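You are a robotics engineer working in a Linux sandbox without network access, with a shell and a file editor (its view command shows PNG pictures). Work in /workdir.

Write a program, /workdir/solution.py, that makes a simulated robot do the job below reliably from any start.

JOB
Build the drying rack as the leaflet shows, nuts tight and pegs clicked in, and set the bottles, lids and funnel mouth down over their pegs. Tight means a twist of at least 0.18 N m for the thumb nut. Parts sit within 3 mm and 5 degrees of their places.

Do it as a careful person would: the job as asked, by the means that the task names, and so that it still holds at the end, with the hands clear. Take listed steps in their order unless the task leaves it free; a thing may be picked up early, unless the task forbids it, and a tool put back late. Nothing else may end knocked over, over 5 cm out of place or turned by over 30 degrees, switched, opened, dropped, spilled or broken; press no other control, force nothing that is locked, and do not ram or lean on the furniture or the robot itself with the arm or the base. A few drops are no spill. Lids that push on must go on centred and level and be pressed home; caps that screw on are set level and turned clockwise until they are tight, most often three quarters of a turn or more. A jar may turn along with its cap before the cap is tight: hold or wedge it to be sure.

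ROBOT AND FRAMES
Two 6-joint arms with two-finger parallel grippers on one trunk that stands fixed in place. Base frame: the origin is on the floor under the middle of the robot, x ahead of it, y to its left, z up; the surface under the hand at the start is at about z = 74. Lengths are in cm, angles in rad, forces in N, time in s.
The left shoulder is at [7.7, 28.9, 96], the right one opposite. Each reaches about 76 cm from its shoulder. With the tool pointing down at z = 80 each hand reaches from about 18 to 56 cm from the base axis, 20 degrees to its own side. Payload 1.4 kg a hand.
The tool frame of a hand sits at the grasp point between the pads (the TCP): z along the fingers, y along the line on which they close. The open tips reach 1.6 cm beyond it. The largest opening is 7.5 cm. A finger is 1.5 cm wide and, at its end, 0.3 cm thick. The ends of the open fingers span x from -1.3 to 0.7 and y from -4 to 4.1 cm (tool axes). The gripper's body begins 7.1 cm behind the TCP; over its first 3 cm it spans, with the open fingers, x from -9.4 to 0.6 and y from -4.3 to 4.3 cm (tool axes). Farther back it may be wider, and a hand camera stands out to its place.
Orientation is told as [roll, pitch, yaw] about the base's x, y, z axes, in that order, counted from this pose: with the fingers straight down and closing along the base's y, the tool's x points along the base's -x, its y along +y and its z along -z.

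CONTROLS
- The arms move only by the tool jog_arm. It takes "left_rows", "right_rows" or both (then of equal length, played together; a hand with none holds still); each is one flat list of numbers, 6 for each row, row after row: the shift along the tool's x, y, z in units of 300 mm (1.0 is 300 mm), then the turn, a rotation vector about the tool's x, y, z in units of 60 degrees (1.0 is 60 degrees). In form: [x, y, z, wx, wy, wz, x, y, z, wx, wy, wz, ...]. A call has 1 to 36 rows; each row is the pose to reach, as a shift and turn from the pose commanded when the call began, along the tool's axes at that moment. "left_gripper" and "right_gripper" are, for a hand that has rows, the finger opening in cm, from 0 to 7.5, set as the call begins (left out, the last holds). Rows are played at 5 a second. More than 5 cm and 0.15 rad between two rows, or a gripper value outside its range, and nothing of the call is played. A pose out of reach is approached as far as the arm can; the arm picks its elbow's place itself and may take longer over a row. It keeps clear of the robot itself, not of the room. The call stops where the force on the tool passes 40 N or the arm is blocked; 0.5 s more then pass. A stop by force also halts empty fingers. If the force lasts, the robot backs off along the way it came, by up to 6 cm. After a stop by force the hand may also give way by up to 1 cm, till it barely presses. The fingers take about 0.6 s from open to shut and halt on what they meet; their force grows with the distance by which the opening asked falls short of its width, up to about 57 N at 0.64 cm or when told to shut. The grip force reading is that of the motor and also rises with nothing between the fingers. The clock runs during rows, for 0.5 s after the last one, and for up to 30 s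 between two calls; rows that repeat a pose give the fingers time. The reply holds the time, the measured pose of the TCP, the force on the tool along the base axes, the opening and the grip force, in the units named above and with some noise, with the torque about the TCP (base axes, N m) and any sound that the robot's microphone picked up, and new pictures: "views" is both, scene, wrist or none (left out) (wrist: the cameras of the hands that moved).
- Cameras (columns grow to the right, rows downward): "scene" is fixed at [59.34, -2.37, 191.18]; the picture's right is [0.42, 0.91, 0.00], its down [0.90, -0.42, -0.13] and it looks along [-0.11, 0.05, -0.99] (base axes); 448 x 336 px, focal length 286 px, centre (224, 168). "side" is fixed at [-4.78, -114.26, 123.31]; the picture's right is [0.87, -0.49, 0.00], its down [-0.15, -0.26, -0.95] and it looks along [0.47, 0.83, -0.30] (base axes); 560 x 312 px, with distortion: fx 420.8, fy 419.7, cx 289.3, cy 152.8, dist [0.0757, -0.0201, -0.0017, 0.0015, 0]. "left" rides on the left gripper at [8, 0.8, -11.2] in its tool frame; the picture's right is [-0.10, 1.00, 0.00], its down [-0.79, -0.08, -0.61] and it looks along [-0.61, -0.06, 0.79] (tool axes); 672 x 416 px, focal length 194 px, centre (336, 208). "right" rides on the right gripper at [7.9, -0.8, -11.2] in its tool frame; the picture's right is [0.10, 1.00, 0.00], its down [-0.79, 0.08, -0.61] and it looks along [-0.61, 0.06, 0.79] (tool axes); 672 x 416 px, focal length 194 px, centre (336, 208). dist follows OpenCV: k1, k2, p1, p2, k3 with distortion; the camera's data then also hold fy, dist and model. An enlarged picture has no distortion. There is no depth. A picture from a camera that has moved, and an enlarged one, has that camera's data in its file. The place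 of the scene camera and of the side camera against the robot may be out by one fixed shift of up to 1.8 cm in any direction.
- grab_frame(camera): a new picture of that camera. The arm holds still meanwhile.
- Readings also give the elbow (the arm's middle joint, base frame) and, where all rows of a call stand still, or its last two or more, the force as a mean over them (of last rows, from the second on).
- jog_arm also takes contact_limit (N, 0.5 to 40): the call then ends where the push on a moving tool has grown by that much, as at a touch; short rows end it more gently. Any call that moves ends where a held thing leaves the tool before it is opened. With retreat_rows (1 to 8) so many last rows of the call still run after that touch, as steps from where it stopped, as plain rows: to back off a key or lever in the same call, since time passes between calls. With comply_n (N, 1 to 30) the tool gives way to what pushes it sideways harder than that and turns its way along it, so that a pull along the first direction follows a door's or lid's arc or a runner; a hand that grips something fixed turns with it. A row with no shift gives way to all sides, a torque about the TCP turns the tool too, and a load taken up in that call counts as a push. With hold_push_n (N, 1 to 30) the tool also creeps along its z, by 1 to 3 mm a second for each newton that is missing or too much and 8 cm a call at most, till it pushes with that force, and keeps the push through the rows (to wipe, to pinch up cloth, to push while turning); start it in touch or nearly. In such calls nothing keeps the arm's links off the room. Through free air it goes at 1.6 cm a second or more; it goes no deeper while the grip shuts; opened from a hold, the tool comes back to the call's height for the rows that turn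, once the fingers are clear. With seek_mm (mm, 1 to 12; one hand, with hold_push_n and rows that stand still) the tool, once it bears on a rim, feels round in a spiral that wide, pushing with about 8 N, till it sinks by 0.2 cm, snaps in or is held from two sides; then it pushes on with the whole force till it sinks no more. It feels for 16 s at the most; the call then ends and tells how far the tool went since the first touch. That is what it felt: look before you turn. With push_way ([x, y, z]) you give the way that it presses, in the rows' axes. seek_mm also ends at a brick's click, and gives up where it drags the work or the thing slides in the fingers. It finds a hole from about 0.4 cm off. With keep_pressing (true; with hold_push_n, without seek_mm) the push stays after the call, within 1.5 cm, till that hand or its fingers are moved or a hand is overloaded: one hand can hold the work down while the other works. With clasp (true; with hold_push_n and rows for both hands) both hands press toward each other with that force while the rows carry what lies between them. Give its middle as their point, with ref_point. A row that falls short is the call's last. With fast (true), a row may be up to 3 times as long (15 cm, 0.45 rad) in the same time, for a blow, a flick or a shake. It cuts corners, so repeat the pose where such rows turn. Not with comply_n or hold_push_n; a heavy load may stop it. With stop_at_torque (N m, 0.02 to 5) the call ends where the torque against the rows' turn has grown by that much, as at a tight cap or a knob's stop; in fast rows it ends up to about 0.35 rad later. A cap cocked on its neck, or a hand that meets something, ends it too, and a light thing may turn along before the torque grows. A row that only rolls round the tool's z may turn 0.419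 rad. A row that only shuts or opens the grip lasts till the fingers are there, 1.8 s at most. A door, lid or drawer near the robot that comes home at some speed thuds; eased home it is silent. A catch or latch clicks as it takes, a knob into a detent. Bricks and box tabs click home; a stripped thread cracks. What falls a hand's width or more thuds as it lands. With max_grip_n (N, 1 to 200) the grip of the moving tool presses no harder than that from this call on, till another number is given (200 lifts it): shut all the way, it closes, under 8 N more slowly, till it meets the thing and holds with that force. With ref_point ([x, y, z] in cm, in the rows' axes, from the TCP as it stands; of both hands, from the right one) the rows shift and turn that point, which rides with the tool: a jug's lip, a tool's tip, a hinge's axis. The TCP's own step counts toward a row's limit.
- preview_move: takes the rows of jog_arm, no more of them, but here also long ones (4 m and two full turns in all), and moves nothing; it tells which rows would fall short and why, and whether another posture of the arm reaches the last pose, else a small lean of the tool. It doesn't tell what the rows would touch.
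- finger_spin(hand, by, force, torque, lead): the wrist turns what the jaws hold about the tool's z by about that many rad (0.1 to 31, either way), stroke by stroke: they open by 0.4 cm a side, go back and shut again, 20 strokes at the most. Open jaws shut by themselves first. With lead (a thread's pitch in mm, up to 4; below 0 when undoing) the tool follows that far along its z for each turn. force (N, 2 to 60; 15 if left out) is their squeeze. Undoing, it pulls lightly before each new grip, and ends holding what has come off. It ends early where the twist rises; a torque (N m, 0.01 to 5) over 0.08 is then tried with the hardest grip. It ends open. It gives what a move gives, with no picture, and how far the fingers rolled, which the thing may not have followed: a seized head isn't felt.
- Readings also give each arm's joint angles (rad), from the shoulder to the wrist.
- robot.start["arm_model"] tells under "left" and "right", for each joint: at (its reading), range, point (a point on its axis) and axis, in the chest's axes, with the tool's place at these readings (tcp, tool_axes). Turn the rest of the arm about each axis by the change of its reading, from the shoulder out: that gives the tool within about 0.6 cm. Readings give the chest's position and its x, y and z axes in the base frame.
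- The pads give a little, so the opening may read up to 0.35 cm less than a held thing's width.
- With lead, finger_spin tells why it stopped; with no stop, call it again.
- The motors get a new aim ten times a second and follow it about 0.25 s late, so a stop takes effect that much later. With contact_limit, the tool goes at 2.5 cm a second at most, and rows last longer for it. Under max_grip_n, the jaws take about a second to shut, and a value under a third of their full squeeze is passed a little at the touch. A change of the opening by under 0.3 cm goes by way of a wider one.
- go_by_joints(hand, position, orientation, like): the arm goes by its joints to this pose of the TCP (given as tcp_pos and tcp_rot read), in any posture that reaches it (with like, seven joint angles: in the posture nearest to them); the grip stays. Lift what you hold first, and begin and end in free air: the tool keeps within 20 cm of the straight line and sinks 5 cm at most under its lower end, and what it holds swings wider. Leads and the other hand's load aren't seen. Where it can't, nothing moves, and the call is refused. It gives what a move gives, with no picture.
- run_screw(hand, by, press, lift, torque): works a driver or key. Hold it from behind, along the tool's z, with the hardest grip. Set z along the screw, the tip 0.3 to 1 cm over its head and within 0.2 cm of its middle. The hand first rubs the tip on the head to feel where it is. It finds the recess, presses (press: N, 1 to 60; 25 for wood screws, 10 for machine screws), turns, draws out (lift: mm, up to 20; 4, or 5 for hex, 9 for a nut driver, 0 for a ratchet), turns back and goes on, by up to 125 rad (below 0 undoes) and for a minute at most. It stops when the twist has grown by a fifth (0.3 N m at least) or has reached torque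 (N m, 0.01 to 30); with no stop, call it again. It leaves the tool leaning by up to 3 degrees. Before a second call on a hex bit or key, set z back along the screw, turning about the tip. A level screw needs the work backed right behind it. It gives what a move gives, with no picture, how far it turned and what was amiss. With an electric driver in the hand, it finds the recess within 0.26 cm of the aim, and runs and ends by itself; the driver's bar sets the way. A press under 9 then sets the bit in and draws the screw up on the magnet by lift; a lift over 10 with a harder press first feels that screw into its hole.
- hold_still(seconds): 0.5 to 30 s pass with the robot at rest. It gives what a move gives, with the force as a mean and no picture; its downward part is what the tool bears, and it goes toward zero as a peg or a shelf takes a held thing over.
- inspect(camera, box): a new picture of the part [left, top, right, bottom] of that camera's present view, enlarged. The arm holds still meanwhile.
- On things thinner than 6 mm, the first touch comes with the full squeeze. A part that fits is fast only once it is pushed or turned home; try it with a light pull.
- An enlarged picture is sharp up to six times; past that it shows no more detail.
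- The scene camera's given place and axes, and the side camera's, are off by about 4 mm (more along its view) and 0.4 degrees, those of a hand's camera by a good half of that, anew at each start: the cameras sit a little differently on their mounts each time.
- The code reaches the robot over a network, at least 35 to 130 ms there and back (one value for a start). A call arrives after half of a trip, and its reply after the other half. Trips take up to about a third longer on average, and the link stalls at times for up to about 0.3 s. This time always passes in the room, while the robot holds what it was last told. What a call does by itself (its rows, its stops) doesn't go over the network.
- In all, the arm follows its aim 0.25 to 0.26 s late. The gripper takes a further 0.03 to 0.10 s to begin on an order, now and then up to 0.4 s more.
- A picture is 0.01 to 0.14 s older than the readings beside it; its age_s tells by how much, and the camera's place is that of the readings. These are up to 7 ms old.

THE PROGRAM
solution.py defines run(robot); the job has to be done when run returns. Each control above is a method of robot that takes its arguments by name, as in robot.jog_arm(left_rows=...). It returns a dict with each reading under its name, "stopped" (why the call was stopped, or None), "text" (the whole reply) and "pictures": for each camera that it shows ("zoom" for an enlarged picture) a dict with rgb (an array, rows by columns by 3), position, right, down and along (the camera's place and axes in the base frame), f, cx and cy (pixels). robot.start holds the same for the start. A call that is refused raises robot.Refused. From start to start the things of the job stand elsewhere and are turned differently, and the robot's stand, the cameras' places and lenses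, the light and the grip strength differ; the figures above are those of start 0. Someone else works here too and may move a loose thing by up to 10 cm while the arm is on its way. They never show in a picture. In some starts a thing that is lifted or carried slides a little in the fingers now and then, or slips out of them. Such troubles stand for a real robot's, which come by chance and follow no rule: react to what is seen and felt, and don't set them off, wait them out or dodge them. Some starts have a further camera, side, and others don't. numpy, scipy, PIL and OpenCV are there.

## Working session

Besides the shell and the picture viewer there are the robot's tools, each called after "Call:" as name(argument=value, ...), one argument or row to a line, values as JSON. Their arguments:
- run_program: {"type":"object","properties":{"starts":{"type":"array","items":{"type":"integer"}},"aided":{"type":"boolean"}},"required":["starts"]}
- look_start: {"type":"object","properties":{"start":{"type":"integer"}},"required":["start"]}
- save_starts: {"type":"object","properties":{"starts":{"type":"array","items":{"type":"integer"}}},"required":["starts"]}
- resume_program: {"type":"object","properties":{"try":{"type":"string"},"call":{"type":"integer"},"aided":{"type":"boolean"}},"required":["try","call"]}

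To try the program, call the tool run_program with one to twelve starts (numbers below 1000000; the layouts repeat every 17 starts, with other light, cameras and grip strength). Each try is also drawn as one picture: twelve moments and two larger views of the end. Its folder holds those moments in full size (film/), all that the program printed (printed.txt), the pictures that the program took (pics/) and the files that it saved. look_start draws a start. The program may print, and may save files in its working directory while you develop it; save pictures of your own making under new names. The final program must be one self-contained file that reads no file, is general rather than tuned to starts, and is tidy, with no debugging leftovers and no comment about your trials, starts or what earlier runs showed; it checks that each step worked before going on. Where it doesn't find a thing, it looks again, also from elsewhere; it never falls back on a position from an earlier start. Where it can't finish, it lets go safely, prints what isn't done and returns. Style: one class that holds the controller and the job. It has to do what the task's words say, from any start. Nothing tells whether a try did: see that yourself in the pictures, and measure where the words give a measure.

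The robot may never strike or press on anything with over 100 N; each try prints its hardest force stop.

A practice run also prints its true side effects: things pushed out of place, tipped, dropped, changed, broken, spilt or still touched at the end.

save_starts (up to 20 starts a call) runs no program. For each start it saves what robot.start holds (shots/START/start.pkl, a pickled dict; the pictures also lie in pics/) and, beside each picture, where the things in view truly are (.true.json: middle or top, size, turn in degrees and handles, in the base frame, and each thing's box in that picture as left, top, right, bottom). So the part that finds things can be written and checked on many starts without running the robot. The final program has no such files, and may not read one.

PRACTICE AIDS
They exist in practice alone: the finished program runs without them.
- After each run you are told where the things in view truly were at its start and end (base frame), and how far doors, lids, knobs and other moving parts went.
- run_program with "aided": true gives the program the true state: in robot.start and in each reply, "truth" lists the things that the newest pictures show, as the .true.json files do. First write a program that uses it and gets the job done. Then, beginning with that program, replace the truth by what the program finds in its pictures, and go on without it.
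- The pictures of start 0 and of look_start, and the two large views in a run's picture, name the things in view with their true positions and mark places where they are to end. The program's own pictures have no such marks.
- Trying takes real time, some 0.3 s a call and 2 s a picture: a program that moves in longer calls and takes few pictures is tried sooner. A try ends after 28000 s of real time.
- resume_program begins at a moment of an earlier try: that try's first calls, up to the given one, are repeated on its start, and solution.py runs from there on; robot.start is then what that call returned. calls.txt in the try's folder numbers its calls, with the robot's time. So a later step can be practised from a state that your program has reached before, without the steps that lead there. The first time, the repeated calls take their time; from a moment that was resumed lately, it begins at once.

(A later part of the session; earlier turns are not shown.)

Call:
run_program(
  starts=[0,1,2,3,5,6,8,10,12,13,15,16],
  aided=true,
)

```text
start 0: the program ran to its end; ended at 45 s after 63 calls; force stops 0; side effects: none; picture: runs/008_start0/film.png
truly, at the start (base frame, cm): drip pan middle [53.6, 7.0, 76.0], turned -90.0 degrees; peg deck middle [51.1, 35.2, 76.2], turned 0.0 degrees; wide-mouth bottle middle [40.3, -18.1, 76.7], turned 90.0 degrees; deep lid middle [41.7, 45.6, 75.9], turned -12.0 degrees; wide-mouth bottle middle [40.3, -25.7, 76.7], turned 90.0 degrees; deep lid middle [47.2, 56.4, 75.3], turned 109.0 degrees; wide-mouth bottle middle [40.3, -33.3, 76.7], turned 90.0 degrees; deep lid middle [63.2, 45.0, 75.9], turned 2.0 degrees; small funnel middle [64.9, 57.3, 77.3], turned 70.0 degrees; thumb nut middle [65.9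, 13.3, 74.8], turned -26.0 degrees; thumb nut middle [70.0, -29.5, 74.8], turned -70.0 degrees; long peg middle [74.1, -37.0, 77.4], turned 161.0 degrees; long peg middle [49.2, -42.4, 77.4], turned 78.0 degrees; long peg middle [35.2, -12.8, 77.4], turned 13.0 degrees; long peg middle [64.1, -41.5, 77.4], turned -141.0 degrees; short peg middle [34.5, 6.1, 75.6], turned 90.0 degrees
truly, at the end (base frame, cm): drip pan middle [53.6, 7.0, 76.0], turned -90.0 degrees; peg deck middle [51.1, 35.2, 76.2], turned 0.0 degrees; wide-mouth bottle middle [40.3, -18.1, 76.7], turned 90.0 degrees; deep lid middle [41.7, 45.6, 75.9], turned -12.0 degrees; wide-mouth bottle middle [40.3, -25.7, 76.7], turned 90.0 degrees; deep lid middle [47.2, 56.4, 75.3], turned 109.0 degrees; wide-mouth bottle middle [40.3, -33.3, 76.7], turned 90.0 degrees; deep lid middle [63.2, 45.0, 75.9], turned 2.0 degrees; small funnel middle [64.9, 57.3, 77.3], turned 70.0 degrees; thumb nut middle [65.9, 13.3, 74.8], turned -26.0 degrees; thumb nut middle [70.0, -29.5, 74.8], turned -70.0 degrees; long peg middle [74.1, -37.0, 77.4], turned 161.0 degrees; long peg middle [49.2, -42.4, 77.4], turned 78.0 degrees; long peg middle [35.2, -12.8, 77.4], turned 13.0 degrees; long peg middle [64.1, -41.5, 77.4], turned -141.0 degrees; short peg middle [34.5, 6.1, 75.6], turned 90.0 degrees

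start 1: the program ran to its end; ended at 46 s after 63 calls; force stops 0; side effects: none; picture: runs/008_start1/film.png
truly, at the start (base frame, cm): drip pan middle [48.6, -3.0, 76.0], turned -90.0 degrees; peg deck middle [46.4, 23.6, 76.2], turned 0.0 degrees; wide-mouth bottle middle [35.3, -28.1, 76.7], turned 90.0 degrees; deep lid middle [26.0, 40.3, 75.3], turned 65.0 degrees; wide-mouth bottle middle [35.3, -35.7, 76.7], turned 90.0 degrees; deep lid middle [52.8, 47.3, 75.3], turned 161.0 degrees; wide-mouth bottle middle [35.3, -43.3, 76.7], turned 90.0 degrees; deep lid middle [33.3, 46.3, 75.3], turned -154.0 degrees; small funnel middle [60.2, 46.5, 77.3], turned 169.0 degrees; thumb nut middle [27.6, -39.8, 75.0], turned -176.0 degrees; thumb nut middle [73.8, -45.6, 74.8], turned 146.0 degrees; long peg middle [59.5, -53.0, 77.4], turned -17.0 degrees; long peg middle [48.1, -50.3, 74.9], turned -10.0 degrees; long peg middle [64.8, -34.3, 77.4], turned -117.0 degrees; long peg middle [52.8, -52.8, 77.4], turned 126.0 degrees; short peg middle [71.8, -37.8, 75.6], turned 32.0 degrees
truly, at the end (base frame, cm): drip pan middle [48.6, -3.0, 76.0], turned -90.0 degrees; peg deck middle [46.4, 23.6, 76.2], turned 0.0 degrees; wide-mouth bottle middle [35.3, -28.1, 76.7], turned 90.0 degrees; deep lid middle [26.0, 40.3, 75.3], turned 65.0 degrees; wide-mouth bottle middle [35.3, -35.7, 76.7], turned 90.0 degrees; deep lid middle [52.8, 47.3, 75.3], turned 161.0 degrees; wide-mouth bottle middle [35.3, -43.3, 76.7], turned 90.0 degrees; deep lid middle [33.3, 46.3, 75.3], turned -154.0 degrees; small funnel middle [60.2, 46.5, 77.3], turned 169.0 degrees; thumb nut middle [27.6, -39.8, 75.0], turned -176.0 degrees; thumb nut middle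 [73.8, -45.6, 74.8], turned 146.0 degrees; long peg middle [59.5, -53.0, 77.4], turned -17.0 degrees; long peg middle [48.1, -50.3, 74.9], turned -10.0 degrees; long peg middle [64.8, -34.3, 77.4], turned -117.0 degrees; long peg middle [52.8, -52.8, 77.4], turned 126.0 degrees; short peg middle [71.8, -37.8, 75.6], turned 32.0 degrees

start 2: the program ran to its end; ended at 43 s after 63 calls; force stops 0; side effects: none; picture: runs/008_start2/film.png
truly, at the start (base frame, cm): drip pan middle [48.6, 7.0, 76.0], turned -90.0 degrees; peg deck middle [46.1, 35.2, 76.2], turned 0.0 degrees; wide-mouth bottle middle [35.3, -18.1, 76.7], turned 90.0 degrees; deep lid middle [58.4, 57.6, 75.3], turned -89.0 degrees; wide-mouth bottle middle [35.3, -25.7, 76.7], turned 90.0 degrees; deep lid middle [59.5, 48.5, 75.9], turned 57.0 degrees; wide-mouth bottle middle [35.3, -33.3, 76.7], turned 90.0 degrees; deep lid middle [39.6, 55.8, 75.3], turned 13.0 degrees; small funnel middle [51.6, 48.6, 77.9], turned -35.0 degrees; thumb nut middle [56.0, -31.8, 75.4], turned -6.0 degrees; thumb nut middle [47.9, -42.7, 74.8], turned 56.0 degrees; long peg middle [27.4, -0.9, 77.4], turned 0.0 degrees; long peg middle [33.8, -1.4, 77.4], turned 90.0 degrees; long peg middle [42.0, -42.6, 77.4], turned -65.0 degrees; long peg middle [40.5, -29.3, 75.4], turned -120.0 degrees; short peg middle [25.3, -23.3, 75.6], turned -51.0 degrees
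truly, at the end (base frame, cm): drip pan middle [48.6, 7.0, 76.0], turned -90.0 degrees; peg deck middle [46.1, 35.2, 76.2], turned 0.0 degrees; wide-mouth bottle middle [35.3, -18.1, 76.7], turned 90.0 degrees; deep lid middle [58.4, 57.6, 75.3], turned -89.0 degrees; wide-mouth bottle middle [35.3, -25.7, 76.7], turned 90.0 degrees; deep lid middle [59.5, 48.5, 75.9], turned 57.0 degrees; wide-mouth bottle middle [35.3, -33.3, 76.7], turned 90.0 degrees; deep lid middle [39.6, 55.8, 75.3], turned 13.0 degrees; small funnel middle [51.6, 48.6, 77.9], turned -35.0 degrees; thumb nut middle [56.0, -31.8, 75.4], turned -6.0 degrees; thumb nut middle [47.9, -42.7, 74.8], turned 56.0 degrees; long peg middle [27.4, -0.9, 77.4], turned 0.0 degrees; long peg middle [33.8, -1.4, 77.4], turned 90.0 degrees; long peg middle [42.0, -42.6, 77.4], turned -65.0 degrees; long peg middle [40.5, -29.3, 75.4], turned -120.0 degrees; short peg middle [25.3, -23.3, 75.6], turned -51.0 degrees

start 3: the program ran to its end; ended at 51 s after 63 calls; force stops 0; side effects: none; picture: runs/008_start3/film.png
truly, at the start (base frame, cm): drip pan middle [53.6, 12.0, 76.0], turned -90.0 degrees; peg deck middle [51.1, 40.2, 76.2], turned 0.0 degrees; wide-mouth bottle middle [38.9, -11.7, 76.7], turned 90.0 degrees; deep lid middle [44.4, 51.1, 75.9], turned 93.0 degrees; wide-mouth bottle middle [38.9, -19.3, 76.7], turned 90.0 degrees; deep lid middle [63.7, 61.3, 75.3], turned 82.0 degrees; wide-mouth bottle middle [38.9, -26.9, 76.7], turned 90.0 degrees; deep lid middle [31.0, 36.6, 75.3], turned -42.0 degrees; small funnel middle [65.0, 51.6, 77.9], turned -84.0 degrees; thumb nut middle [60.0, -18.6, 75.4], turned 95.0 degrees; thumb nut middle [69.5, -21.1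, 74.8], turned 138.0 degrees; long peg middle [33.7, 5.1, 77.4], turned 41.0 degrees; long peg middle [56.4, -35.2, 77.4], turned -80.0 degrees; long peg middle [68.2, -2.4, 77.4], turned 91.0 degrees; long peg middle [39.7, -1.4, 77.4], turned 177.0 degrees; short peg middle [38.0, 3.7, 75.6], turned -7.0 degrees
truly, at the end (base frame, cm): drip pan middle [53.6, 12.0, 76.0], turned -90.0 degrees; peg deck middle [51.1, 40.2, 76.2], turned 0.0 degrees; wide-mouth bottle middle [38.9, -11.7, 76.7], turned 90.0 degrees; deep lid middle [44.4, 51.1, 75.9], turned 93.0 degrees; wide-mouth bottle middle [38.9, -19.3, 76.7], turned 90.0 degrees; deep lid middle [63.7, 61.3, 75.3], turned 82.0 degrees; wide-mouth bottle middle [38.9, -26.9, 76.7], turned 90.0 degrees; deep lid middle [31.0, 36.6, 75.3], turned -42.0 degrees; small funnel middle [65.0, 51.6, 77.9], turned -84.0 degrees; thumb nut middle [60.0, -18.6, 75.4], turned 95.0 degrees; thumb nut middle [69.5, -21.1, 74.8], turned 138.0 degrees; long peg middle [33.7, 5.1, 77.4], turned 41.0 degrees; long peg middle [56.4, -35.2, 77.4], turned -80.0 degrees; long peg middle [68.2, -2.4, 77.4], turned 91.0 degrees; long peg middle [39.7, -1.4, 77.4], turned 177.0 degrees; short peg middle [38.0, 3.7, 75.6], turned -7.0 degrees

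start 5: the program ran to its end; ended at 43 s after 63 calls; force stops 0; side effects: none; picture: runs/008_start5/film.png
truly, at the start (base frame, cm): drip pan middle [38.6, 2.0, 76.0], turned -90.0 degrees; peg deck middle [36.1, 30.2, 76.2], turned 0.0 degrees; wide-mouth bottle middle [25.3, -23.1, 76.7], turned 90.0 degrees; deep lid middle [20.9, 43.0, 75.9], turned 48.0 degrees; wide-mouth bottle middle [25.3, -30.7, 76.7], turned 90.0 degrees; deep lid middle [57.3, 28.6, 75.3], turned 11.0 degrees; wide-mouth bottle middle [25.3, -38.3, 76.7], turned 90.0 degrees; deep lid middle [40.0, 41.1, 75.9], turned -54.0 degrees; small funnel middle [52.8, 51.5, 77.3], turned -166.0 degrees; thumb nut middle [34.2, -47.1, 74.8], turned -4.0 degrees; thumb nut middle [51.7, -21.4, 75.4], turned -140.0 degrees; long peg middle [41.7, -48.2, 77.4], turned 9.0 degrees; long peg middle [46.5, -33.4, 78.0], turned -41.0 degrees; long peg middle [19.7, -47.5, 77.4], turned -19.0 degrees; long peg middle [48.6, -26.0, 78.0], turned 133.0 degrees; short peg middle [33.2, -36.7, 76.2], turned 76.0 degrees
truly, at the end (base frame, cm): drip pan middle [38.6, 2.0, 76.0], turned -90.0 degrees; peg deck middle [36.1, 30.2, 76.2], turned 0.0 degrees; wide-mouth bottle middle [25.3, -23.1, 76.7], turned 90.0 degrees; deep lid middle [20.9, 43.0, 75.9], turned 48.0 degrees; wide-mouth bottle middle [25.3, -30.7, 76.7], turned 90.0 degrees; deep lid middle [57.3, 28.6, 75.3], turned 11.0 degrees; wide-mouth bottle middle [25.3, -38.3, 76.7], turned 90.0 degrees; deep lid middle [40.0, 41.1, 75.9], turned -54.0 degrees; small funnel middle [52.8, 51.5, 77.3], turned -166.0 degrees; thumb nut middle [34.2, -47.1, 74.8], turned -4.0 degrees; thumb nut middle [51.7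, -21.4, 75.4], turned -140.0 degrees; long peg middle [41.7, -48.2, 77.4], turned 9.0 degrees; long peg middle [46.5, -33.4, 78.0], turned -41.0 degrees; long peg middle [19.7, -47.5, 77.4], turned -19.0 degrees; long peg middle [48.6, -26.0, 78.0], turned 133.0 degrees; short peg middle [33.2, -36.7, 76.2], turned 76.0 degrees

start 6: the program ran to its end; ended at 48 s after 63 calls; force stops 0; side effects: none; picture: runs/008_start6/film.png
truly, at the start (base frame, cm): drip pan middle [53.6, 7.0, 76.0], turned -90.0 degrees; peg deck middle [51.1, 35.2, 76.2], turned 0.0 degrees; wide-mouth bottle middle [40.3, -18.1, 76.7], turned 90.0 degrees; deep lid middle [30.5, 42.4, 75.3], turned -171.0 degrees; wide-mouth bottle middle [40.3, -25.7, 76.7], turned 90.0 degrees; deep lid middle [50.3, 48.0, 75.9], turned 124.0 degrees; wide-mouth bottle middle [40.3, -33.3, 76.7], turned 90.0 degrees; deep lid middle [40.0, 16.6, 75.3], turned -110.0 degrees; small funnel middle [75.5, 36.3, 77.3], turned -9.0 degrees; thumb nut middle [69.5, -20.1, 75.0], turned -156.0 degrees; thumb nut middle [74.2, -36.9, 74.8], turned -92.0 degrees; long peg middle [37.3, 3.2, 77.4], turned -12.0 degrees; long peg middle [49.1, -40.8, 77.4], turned -72.0 degrees; long peg middle [62.7, -34.8, 78.0], turned 121.0 degrees; long peg middle [32.5, -36.4, 77.4], turned 83.0 degrees; short peg middle [35.2, 22.1, 75.6], turned 42.0 degrees
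truly, at the end (base frame, cm): drip pan middle [53.6, 7.0, 76.0], turned -90.0 degrees; peg deck middle [51.1, 35.2, 76.2], turned 0.0 degrees; wide-mouth bottle middle [40.3, -18.1, 76.7], turned 90.0 degrees; deep lid middle [30.5, 42.4, 75.3], turned -171.0 degrees; wide-mouth bottle middle [40.3, -25.7, 76.7], turned 90.0 degrees; deep lid middle [50.3, 48.0, 75.9], turned 124.0 degrees; wide-mouth bottle middle [40.3, -33.3, 76.7], turned 90.0 degrees; deep lid middle [40.0, 16.6, 75.3], turned -110.0 degrees; small funnel middle [75.5, 36.3, 77.3], turned -9.0 degrees; thumb nut middle [69.5, -20.1, 75.0], turned -156.0 degrees; thumb nut middle [74.2, -36.9, 74.8], turned -92.0 degrees; long peg middle [37.3, 3.2, 77.4], turned -12.0 degrees; long peg middle [49.1, -40.8, 77.4], turned -72.0 degrees; long peg middle [62.7, -34.8, 78.0], turned 121.0 degrees; long peg middle [32.5, -36.4, 77.4], turned 83.0 degrees; short peg middle [35.2, 22.1, 75.6], turned 42.0 degrees

start 8: the program ran to its end; ended at 46 s after 63 calls; force stops 0; side effects: none; picture: runs/008_start8/film.png
truly, at the start (base frame, cm): drip pan middle [53.6, 2.0, 76.0], turned -90.0 degrees; peg deck middle [51.1, 30.2, 76.2], turned 0.0 degrees; wide-mouth bottle middle [40.3, -23.1, 76.7], turned 90.0 degrees; deep lid middle [32.3, 18.4, 75.3], turned 129.0 degrees; wide-mouth bottle middle [40.3, -30.7, 76.7], turned 90.0 degrees; deep lid middle [30.9, 34.2, 75.3], turned 110.0 degrees; wide-mouth bottle middle [40.3, -38.3, 76.7], turned 90.0 degrees; deep lid middle [45.3, 53.2, 75.3], turned -26.0 degrees; small funnel middle [62.1, 42.0, 77.9], turned -90.0 degrees; thumb nut middle [56.6, -46.9, 74.8], turned -60.0 degrees; thumb nut middle [67.3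, -11.8, 74.8], turned -14.0 degrees; long peg middle [35.2, -6.3, 77.4], turned 82.0 degrees; long peg middle [67.5, -35.8, 78.0], turned -153.0 degrees; long peg middle [31.3, -27.5, 77.4], turned 82.0 degrees; long peg middle [40.2, -44.7, 77.4], turned -90.0 degrees; short peg middle [29.5, -31.6, 74.9], turned -88.0 degrees
truly, at the end (base frame, cm): drip pan middle [53.6, 2.0, 76.0], turned -90.0 degrees; peg deck middle [51.1, 30.2, 76.2], turned 0.0 degrees; wide-mouth bottle middle [40.3, -23.1, 76.7], turned 90.0 degrees; deep lid middle [32.3, 18.4, 75.3], turned 129.0 degrees; wide-mouth bottle middle [40.3, -30.7, 76.7], turned 90.0 degrees; deep lid middle [30.9, 34.2, 75.3], turned 110.0 degrees; wide-mouth bottle middle [40.3, -38.3, 76.7], turned 90.0 degrees; deep lid middle [45.3, 53.2, 75.3], turned -26.0 degrees; small funnel middle [62.1, 42.0, 77.9], turned -90.0 degrees; thumb nut middle [56.6, -46.9, 74.8], turned -60.0 degrees; thumb nut middle [67.3, -11.8, 74.8], turned -14.0 degrees; long peg middle [35.2, -6.3, 77.4], turned 82.0 degrees; long peg middle [67.5, -35.8, 78.0], turned -153.0 degrees; long peg middle [31.3, -27.5, 77.4], turned 82.0 degrees; long peg middle [40.2, -44.7, 77.4], turned -90.0 degrees; short peg middle [29.5, -31.6, 74.9], turned -88.0 degrees

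start 10: the program ran to its end; ended at 45 s after 63 calls; force stops 0; side effects: none; picture: runs/008_start10/film.png
truly, at the start (base frame, cm): drip pan middle [53.6, 7.0, 76.0], turned -90.0 degrees; peg deck middle [50.2, 34.3, 76.2], turned 0.0 degrees; wide-mouth bottle middle [40.3, -18.1, 76.7], turned 90.0 degrees; deep lid middle [63.0, 48.0, 75.9], turned -141.0 degrees; wide-mouth bottle middle [40.3, -25.7, 76.7], turned 90.0 degrees; deep lid middle [34.8, 16.3, 75.3], turned 155.0 degrees; wide-mouth bottle middle [40.3, -33.3, 76.7], turned 90.0 degrees; deep lid middle [74.4, 30.1, 75.3], turned 119.0 degrees; small funnel middle [44.3, 55.3, 77.3], turned -136.0 degrees; thumb nut middle [66.6, -22.0, 75.4], turned -90.0 degrees; thumb nut middle [34.3, -42.7, 74.8], turned -104.0 degrees; long peg middle [62.7, -26.0, 75.4], turned 81.0 degrees; long peg middle [38.4, 3.9, 77.4], turned -149.0 degrees; long peg middle [30.3, -33.5, 77.4], turned 123.0 degrees; long peg middle [70.3, -16.4, 77.4], turned -178.0 degrees; short peg middle [60.2, -41.3, 75.6], turned 57.0 degrees
truly, at the end (base frame, cm): drip pan middle [53.6, 7.0, 76.0], turned -90.0 degrees; peg deck middle [50.2, 34.3, 76.2], turned 0.0 degrees; wide-mouth bottle middle [40.3, -18.1, 76.7], turned 90.0 degrees; deep lid middle [63.0, 48.0, 75.9], turned -141.0 degrees; wide-mouth bottle middle [40.3, -25.7, 76.7], turned 90.0 degrees; deep lid middle [34.8, 16.3, 75.3], turned 155.0 degrees; wide-mouth bottle middle [40.3, -33.3, 76.7], turned 90.0 degrees; deep lid middle [74.4, 30.1, 75.3], turned 119.0 degrees; small funnel middle [44.3, 55.3, 77.3], turned -136.0 degrees; thumb nut middle [66.6, -22.0, 75.4], turned -90.0 degrees; thumb nut middle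 [34.3, -42.7, 74.8], turned -104.0 degrees; long peg middle [62.7, -26.0, 75.4], turned 81.0 degrees; long peg middle [38.4, 3.9, 77.4], turned -149.0 degrees; long peg middle [30.3, -33.5, 77.4], turned 123.0 degrees; long peg middle [70.3, -16.4, 77.4], turned -178.0 degrees; short peg middle [60.2, -41.3, 75.6], turned 57.0 degrees

start 12: the program ran to its end; ended at 46 s after 63 calls; force stops 0; side effects: none; picture: runs/008_start12/film.png
truly, at the start (base frame, cm): drip pan middle [43.6, 2.0, 76.0], turned -90.0 degrees; peg deck middle [41.1, 30.2, 76.2], turned 0.0 degrees; wide-mouth bottle middle [30.3, -23.1, 76.7], turned 90.0 degrees; deep lid middle [39.5, 52.8, 75.3], turned -106.0 degrees; wide-mouth bottle middle [30.3, -30.7, 76.7], turned 90.0 degrees; deep lid middle [23.0, 7.5, 75.3], turned 132.0 degrees; wide-mouth bottle middle [30.3, -38.3, 76.7], turned 90.0 degrees; deep lid middle [27.8, 52.3, 75.3], turned 141.0 degrees; small funnel middle [49.6, 52.1, 77.3], turned -15.0 degrees; thumb nut middle [29.7, -45.6, 74.8], turned -50.0 degrees; thumb nut middle [56.6, -47.5, 74.8], turned -117.0 degrees; long peg middle [60.0, -25.2, 77.4], turned 129.0 degrees; long peg middle [64.5, -40.6, 77.4], turned 156.0 degrees; long peg middle [43.1, -40.2, 76.4], turned 16.0 degrees; long peg middle [58.5, -32.8, 78.3], turned 99.0 degrees; short peg middle [57.0, -17.0, 75.6], turned -9.0 degrees
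truly, at the end (base frame, cm): drip pan middle [43.6, 2.0, 76.0], turned -90.0 degrees; peg deck middle [41.1, 30.2, 76.2], turned 0.0 degrees; wide-mouth bottle middle [30.3, -23.1, 76.7], turned 90.0 degrees; deep lid middle [39.5, 52.8, 75.3], turned -106.0 degrees; wide-mouth bottle middle [30.3, -30.7, 76.7], turned 90.0 degrees; deep lid middle [23.0, 7.5, 75.3], turned 132.0 degrees; wide-mouth bottle middle [30.3, -38.3, 76.7], turned 90.0 degrees; deep lid middle [27.8, 52.3, 75.3], turned 141.0 degrees; small funnel middle [49.6, 52.1, 77.3], turned -15.0 degrees; thumb nut middle [29.7, -45.6, 74.8], turned -50.0 degrees; thumb nut middle [56.6, -47.5, 74.8], turned -117.0 degrees; long peg middle [60.0, -25.2, 77.4], turned 129.0 degrees; long peg middle [64.5, -40.6, 77.4], turned 156.0 degrees; long peg middle [43.1, -40.2, 76.4], turned 16.0 degrees; long peg middle [58.5, -32.8, 78.3], turned 99.0 degrees; short peg middle [57.0, -17.0, 75.6], turned -9.0 degrees

start 13: the program ran to its end; ended at 44 s after 63 calls; force stops 0; side effects: none; picture: runs/008_start13/film.png
truly, at the start (base frame, cm): drip pan middle [43.6, -3.0, 76.0], turned -90.0 degrees; peg deck middle [41.2, 24.7, 76.2], turned -2.0 degrees; wide-mouth bottle middle [30.3, -28.1, 76.7], turned 90.0 degrees; deep lid middle [43.0, 35.7, 75.9], turned -16.0 degrees; wide-mouth bottle middle [30.3, -35.7, 76.7], turned 90.0 degrees; deep lid middle [61.4, 49.0, 75.3], turned -71.0 degrees; wide-mouth bottle middle [30.3, -43.3, 76.7], turned 90.0 degrees; deep lid middle [29.5, 6.0, 75.3], turned 129.0 degrees; small funnel middle [55.1, 36.2, 77.9], turned -95.0 degrees; thumb nut middle [51.6, -45.8, 75.4], turned 138.0 degrees; thumb nut middle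 [56.6, -17.0, 74.8], turned -91.0 degrees; long peg middle [57.6, -33.4, 78.0], turned 42.0 degrees; long peg middle [22.1, -12.4, 77.4], turned -97.0 degrees; long peg middle [20.3, -38.3, 77.4], turned 174.0 degrees; long peg middle [40.2, -52.8, 77.4], turned -103.0 degrees; short peg middle [51.0, -35.0, 76.2], turned -97.0 degrees
truly, at the end (base frame, cm): drip pan middle [43.6, -3.0, 76.0], turned -90.0 degrees; peg deck middle [41.2, 24.7, 76.2], turned -2.0 degrees; wide-mouth bottle middle [30.3, -28.1, 76.7], turned 90.0 degrees; deep lid middle [43.0, 35.7, 75.9], turned -16.0 degrees; wide-mouth bottle middle [30.3, -35.7, 76.7], turned 90.0 degrees; deep lid middle [61.4, 49.0, 75.3], turned -71.0 degrees; wide-mouth bottle middle [30.3, -43.3, 76.7], turned 90.0 degrees; deep lid middle [29.5, 6.0, 75.3], turned 129.0 degrees; small funnel middle [55.1, 36.2, 77.9], turned -95.0 degrees; thumb nut middle [51.6, -45.8, 75.4], turned 138.0 degrees; thumb nut middle [56.6, -17.0, 74.8], turned -91.0 degrees; long peg middle [57.6, -33.4, 78.0], turned 42.0 degrees; long peg middle [22.1, -12.4, 77.4], turned -97.0 degrees; long peg middle [20.3, -38.3, 77.4], turned 174.0 degrees; long peg middle [40.2, -52.8, 77.4], turned -103.0 degrees; short peg middle [51.0, -35.0, 76.2], turned -97.0 degrees

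start 15: the program ran to its end; ended at 50 s after 63 calls; force stops 0; side effects: none; picture: runs/008_start15/film.png
truly, at the start (base frame, cm): drip pan middle [43.6, 7.0, 76.0], turned -90.0 degrees; peg deck middle [41.1, 35.2, 76.2], turned 0.0 degrees; wide-mouth bottle middle [30.3, -18.1, 76.7], turned 90.0 degrees; deep lid middle [63.1, 36.0, 75.3], turned -7.0 degrees; wide-mouth bottle middle [30.3, -25.7, 76.7], turned 90.0 degrees; deep lid middle [23.3, 20.0, 75.3], turned -132.0 degrees; wide-mouth bottle middle [30.3, -33.3, 76.7], turned 90.0 degrees; deep lid middle [36.5, 57.9, 75.3], turned -44.0 degrees; small funnel middle [72.3, 38.9, 77.3], turned 99.0 degrees; thumb nut middle [30.9, 4.5, 74.8], turned 106.0 degrees; thumb nut middle [72.4, -23.6, 74.8], turned 157.0 degrees; long peg middle [21.4, -34.0, 77.4], turned 176.0 degrees; long peg middle [49.8, -24.2, 78.0], turned -45.0 degrees; long peg middle [23.1, -10.9, 77.4], turned 97.0 degrees; long peg middle [20.3, -20.0, 77.4], turned -47.0 degrees; short peg middle [21.3, -25.9, 75.6], turned 91.0 degrees
truly, at the end (base frame, cm): drip pan middle [43.6, 7.0, 76.0], turned -90.0 degrees; peg deck middle [41.1, 35.2, 76.2], turned 0.0 degrees; wide-mouth bottle middle [30.3, -18.1, 76.7], turned 90.0 degrees; deep lid middle [63.1, 36.0, 75.3], turned -7.0 degrees; wide-mouth bottle middle [30.3, -25.7, 76.7], turned 90.0 degrees; deep lid middle [23.3, 20.0, 75.3], turned -132.0 degrees; wide-mouth bottle middle [30.3, -33.3, 76.7], turned 90.0 degrees; deep lid middle [36.5, 57.9, 75.3], turned -44.0 degrees; small funnel middle [72.3, 38.9, 77.3], turned 99.0 degrees; thumb nut middle [30.9, 4.5, 74.8], turned 106.0 degrees; thumb nut middle [72.4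, -23.6, 74.8], turned 157.0 degrees; long peg middle [21.4, -34.0, 77.4], turned 176.0 degrees; long peg middle [49.8, -24.2, 78.0], turned -45.0 degrees; long peg middle [23.1, -10.9, 77.4], turned 97.0 degrees; long peg middle [20.3, -20.0, 77.4], turned -47.0 degrees; short peg middle [21.3, -25.9, 75.6], turned 91.0 degrees

start 16: the program ran to its end; ended at 44 s after 63 calls; force stops 0; side effects: none; picture: runs/008_start16/film.png
truly, at the start (base frame, cm): drip pan middle [43.6, 7.0, 76.0], turned -90.0 degrees; peg deck middle [41.1, 35.2, 76.2], turned 0.0 degrees; wide-mouth bottle middle [30.3, -18.1, 76.7], turned 90.0 degrees; deep lid middle [43.9, 57.9, 75.3], turned -67.0 degrees; wide-mouth bottle middle [30.3, -25.7, 76.7], turned 90.0 degrees; deep lid middle [20.5, 40.5, 75.3], turned -134.0 degrees; wide-mouth bottle middle [30.3, -33.3, 76.7], turned 90.0 degrees; deep lid middle [30.7, 45.9, 75.9], turned 178.0 degrees; small funnel middle [63.5, 53.3, 77.3], turned 155.0 degrees; thumb nut middle [59.6, -31.3, 75.0], turned -159.0 degrees; thumb nut middle [54.5, -42.9, 74.8], turned -137.0 degrees; long peg middle [23.6, 3.6, 77.4], turned 170.0 degrees; long peg middle [59.0, 14.0, 77.4], turned 179.0 degrees; long peg middle [55.6, -8.8, 77.4], turned -46.0 degrees; long peg middle [44.7, -42.4, 77.4], turned -173.0 degrees; short peg middle [33.8, -41.8, 75.6], turned 111.0 degrees
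truly, at the end (base frame, cm): drip pan middle [43.6, 7.0, 76.0], turned -90.0 degrees; peg deck middle [41.1, 35.2, 76.2], turned 0.0 degrees; wide-mouth bottle middle [30.3, -18.1, 76.7], turned 90.0 degrees; deep lid middle [43.9, 57.9, 75.3], turned -67.0 degrees; wide-mouth bottle middle [30.3, -25.7, 76.7], turned 90.0 degrees; deep lid middle [20.5, 40.5, 75.3], turned -134.0 degrees; wide-mouth bottle middle [30.3, -33.3, 76.7], turned 90.0 degrees; deep lid middle [30.7, 45.9, 75.9], turned 178.0 degrees; small funnel middle [63.5, 53.3, 77.3], turned 155.0 degrees; thumb nut middle [59.6, -31.3, 75.0], turned -159.0 degrees; thumb nut middle [54.5, -42.9, 74.8], turned -137.0 degrees; long peg middle [23.6, 3.6, 77.4], turned 170.0 degrees; long peg middle [59.0, 14.0, 77.4], turned 179.0 degrees; long peg middle [55.6, -8.8, 77.4], turned -46.0 degrees; long peg middle [44.7, -42.4, 77.4], turned -173.0 degrees; short peg middle [33.8, -41.8, 75.6], turned 111.0 degrees
```

```bash
cd /workdir; cat runs/008_start0/out.txt; df -h /workdir | tail -1; du -sh runs
```

```text
anchor [ 0.02  0.04 -0.05  0.01 -0.    0.02] 0.9 0.9688334465026855
[ 25.99  37.4  100.55] [-0.02  0.08  0.24  0.16 -0.52  0.04]
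anchor [-0.02 -0.01  0.01 -0.    0.   -0.02] 4.3 0.7307841777801514
[ 25.83 -37.37 100.58] [ 0.01 -0.01  0.37 -0.35  0.7  -0.33]
left 0 [-0.23 -0.32 -0.14] [ 0.03  0.31 -0.56  0.14  0.11  0.1 ] 9.2
left 25 [-0.11  0.17 -0.07] [-0.11  0.02 -0.17 -0.38 -0.19  0.18] 11.4
left 15 [ 0.14 -0.07 -0.02] [-0.   -0.08 -0.06 -0.19 -0.17  0.04] 14.6
left 28 [ 0.01  0.08 -0.02] [-0.17  0.01 -0.25 -0.    0.04 -0.04] 17.6
left 0 [-0.   -0.07  0.05] [-0.1   0.12 -0.27  0.06  0.13 -0.1 ] 20.0
left 15 [ 0.16 -0.    0.03] [ 0.   -0.12  0.12  0.02 -0.16 -0.  ] 23.4
right 0 [-0.16  0.14 -0.1 ] [ 0.18  0.3  -0.35  0.01 -0.26  0.23] 27.8
right 25 [ 0.06  0.11 -0.16] [-0.1  -0.17  0.04 -0.23  0.24 -0.23] 30.0
right 15 [-0.02 -0.1   0.04] [ 0.06  0.16 -0.41  0.05  0.13 -0.1 ] 33.2
right 28 [-0.04  0.03  0.03] [ 0.13  0.1  -0.19 -0.19 -0.33  0.22] 36.4
right 5 [ 0.19  0.14 -0.29] [ 0.09 -0.39 -0.05  0.24 -0.17 -0.13] 38.6
right 15 [-0.07  0.    0.19] [ 0.01 -0.31  0.26 -0.2  -0.09  0.04] 42.0
/dev/vda        252G  2.2G   80G   3% /
754M	runs
```

```bash
cd /workdir; ls; ls dev src runs; cat dev/build.sh; cat src/10_head.py src/15_helpers.py src/20_init.py
```

```text
dev
pics
runs
shots
solution.py
src
start0
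dev:
__pycache__
base0.py
build.sh
cal1.py
cal2.py
cam.py
grid.py
k0.py
kin.py
mont.py
obs1.pkl
sol.py
stiff.py
t_data.py

runs:
002_start1
003_start1
004_start1
005_start12
005_start21
005_start4
005_start9
006_start7
007_start13
008_start0
008_start1
008_start10
008_start12
008_start13
008_start15
008_start16
008_start2
008_start3
008_start5
008_start6
008_start8

src:
10_head.py
15_helpers.py
20_init.py
30_arm.py
#!/bin/bash
# usage: build.sh [tail.py]  -> /workdir/solution.py ; always writes dev/sol.py (no tail)
cd /workdir; cat src/[0-9]*.py > dev/sol.py
if [ -n "$1" ]; then if [ "$1" = final ]; then cp dev/sol.py solution.py; else cat dev/sol.py "$@" > solution.py; fi; fi
python3 -m py_compile dev/sol.py
"""Builds the drying rack with two soft arms and puts the bottles, funnel and lids on it.

Lengths are in cm and angles in rad. Poses are 4 x 4 matrices in the base frame. A round part's
frame has its origin in the end that is to point down, and its z along the part.
"""
import itertools
from types import SimpleNamespace as Record

import cv2
import numpy as np
from scipy.spatial.transform import Rotation

DEG = np.pi / 180
UP = np.array([0.0, 0.0, 1.0])
TABLE = 74.0

# The arms. Joints are counted alike on both: yaw, shoulder, elbow, wrist pitch, wrist yaw, roll.
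SIDE = {"left": 1.0, "right": -1.0}
LINKS = np.array([[0, 0, 0], [2, 0, 0], [0, 0, 26.4], [24.5, 0, 6], [7.4, 0, 0], [0, 0, 0]], float)
JOINT_AXES = (2, 1, 1, 1, 2, 0)
JOINT_LOW = np.array([-1.9, -1.53, -1.06, -1.535, -1.535, -2.055])
JOINT_HIGH = np.array([1.9, 2.05, 1.48, 1.535, 1.535, 2.055])
FLANGE = np.array([[0, 0, 1, 16.63], [0, 1, 0, 0], [-1, 0, 0, -4.4], [0, 0, 0, 1]], float)
FINGERS_DOWN = np.diag([-1.0, 1.0, -1.0])
LINK_MASSES = (0.0, 1.24, 0.85, 0.46, 0.35, 0.65)  # kg
STIFFNESS = np.array([80.0, 80.0, 80.0, 20.0, 20.0, 20.0])  # N m / rad
DEAD_BAND = np.array([0.2, 0.62, 0.38, 0.36, 0.38, 0.26]) * DEG  # a little under the true friction
FLEX = np.array([0.0, 0.05, 0.1, 0.6, 0.6, 0.0]) * DEG  # unread bending per N m
YAW_PLAY = 0.16 * DEG  # unread backlash of the first joint, to either side
PARKED = np.array([0.35, -0.25, 0.35, 1.25, 0.0, 0.0])


def unit(v):
    return v / np.maximum(np.linalg.norm(v, axis=-1, keepdims=True), 1e-12)


def turn(vector):
    """The rotation matrices of rotation vectors."""
    return Rotation.from_rotvec(vector).as_matrix()


def frame(position=(0, 0, 0), rotation=np.eye(3)):
    """Poses from positions and rotation matrices."""
    position, rotation = np.asarray(position, float), np.asarray(rotation, float)
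    pose = np.zeros(np.broadcast_shapes(position.shape[:-1], rotation.shape[:-2]) + (4, 4))
    pose[..., :3, :3], pose[..., :3, 3], pose[..., 3, 3] = rotation, position, 1
    return pose


def invert(pose):
    back = np.swapaxes(pose[..., :3, :3], -1, -2)
    return frame(-(back @ pose[..., :3, 3:])[..., 0], back)


def carry(pose, points):
    """Points given in a pose's frame, in the frame that the pose is given in."""
    points = np.asarray(points, float)
    moved = np.atleast_2d(points) @ np.swapaxes(pose[..., :3, :3], -1, -2) + pose[..., None, :3, 3]
    return moved[..., 0, :] if points.ndim == 1 else moved


def raised(pose, height):
    return frame(height * UP) @ pose


def nudged(pose, step):
    """A pose shifted by step[:3] and turned about its own origin by step[3:], in base axes."""
    step = np.asarray(step, float)
    return frame(pose[..., :3, 3] + step[..., :3], turn(step[..., 3:]) @ pose[..., :3, :3])


def difference(goal, pose):
    """The step that nudges pose into goal."""
    spin = Rotation.from_matrix(goal[..., :3, :3] @ np.swapaxes(pose[..., :3, :3], -1, -2))
    return np.concatenate([goal[..., :3, 3] - pose[..., :3, 3], spin.as_rotvec()], -1)


def along(position, axis):
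    """A pose whose z is the given axis."""
    axis = unit(np.asarray(axis, float))
    side = unit(np.cross([0, 1, 0] if abs(axis[2]) > 0.9 else UP, axis))
    return frame(position, np.stack([side, np.cross(axis, side), axis], 1))


def level(x, y, z, yaw=0.0):
    return frame([x, y, z], turn(yaw * UP))


def yaw_of(pose):
    return np.arctan2(pose[1, 0], pose[0, 0])


class DryingRack:
    """The controller and the job."""

    def __init__(self, robot):
        self.robot = robot
        self.arms = {name: Record(name=name, joints=np.zeros(6), offsets=np.zeros(6), mount=np.zeros(6), play=0.0,
                                  bias=np.zeros(6), lean=np.zeros(6), held=None) for name in SIDE}
        self.heard = ""
        self.read(robot.start)
        for name, arm in self.arms.items():
            arm.command, arm.play = arm.joints.copy(), 0.0
```

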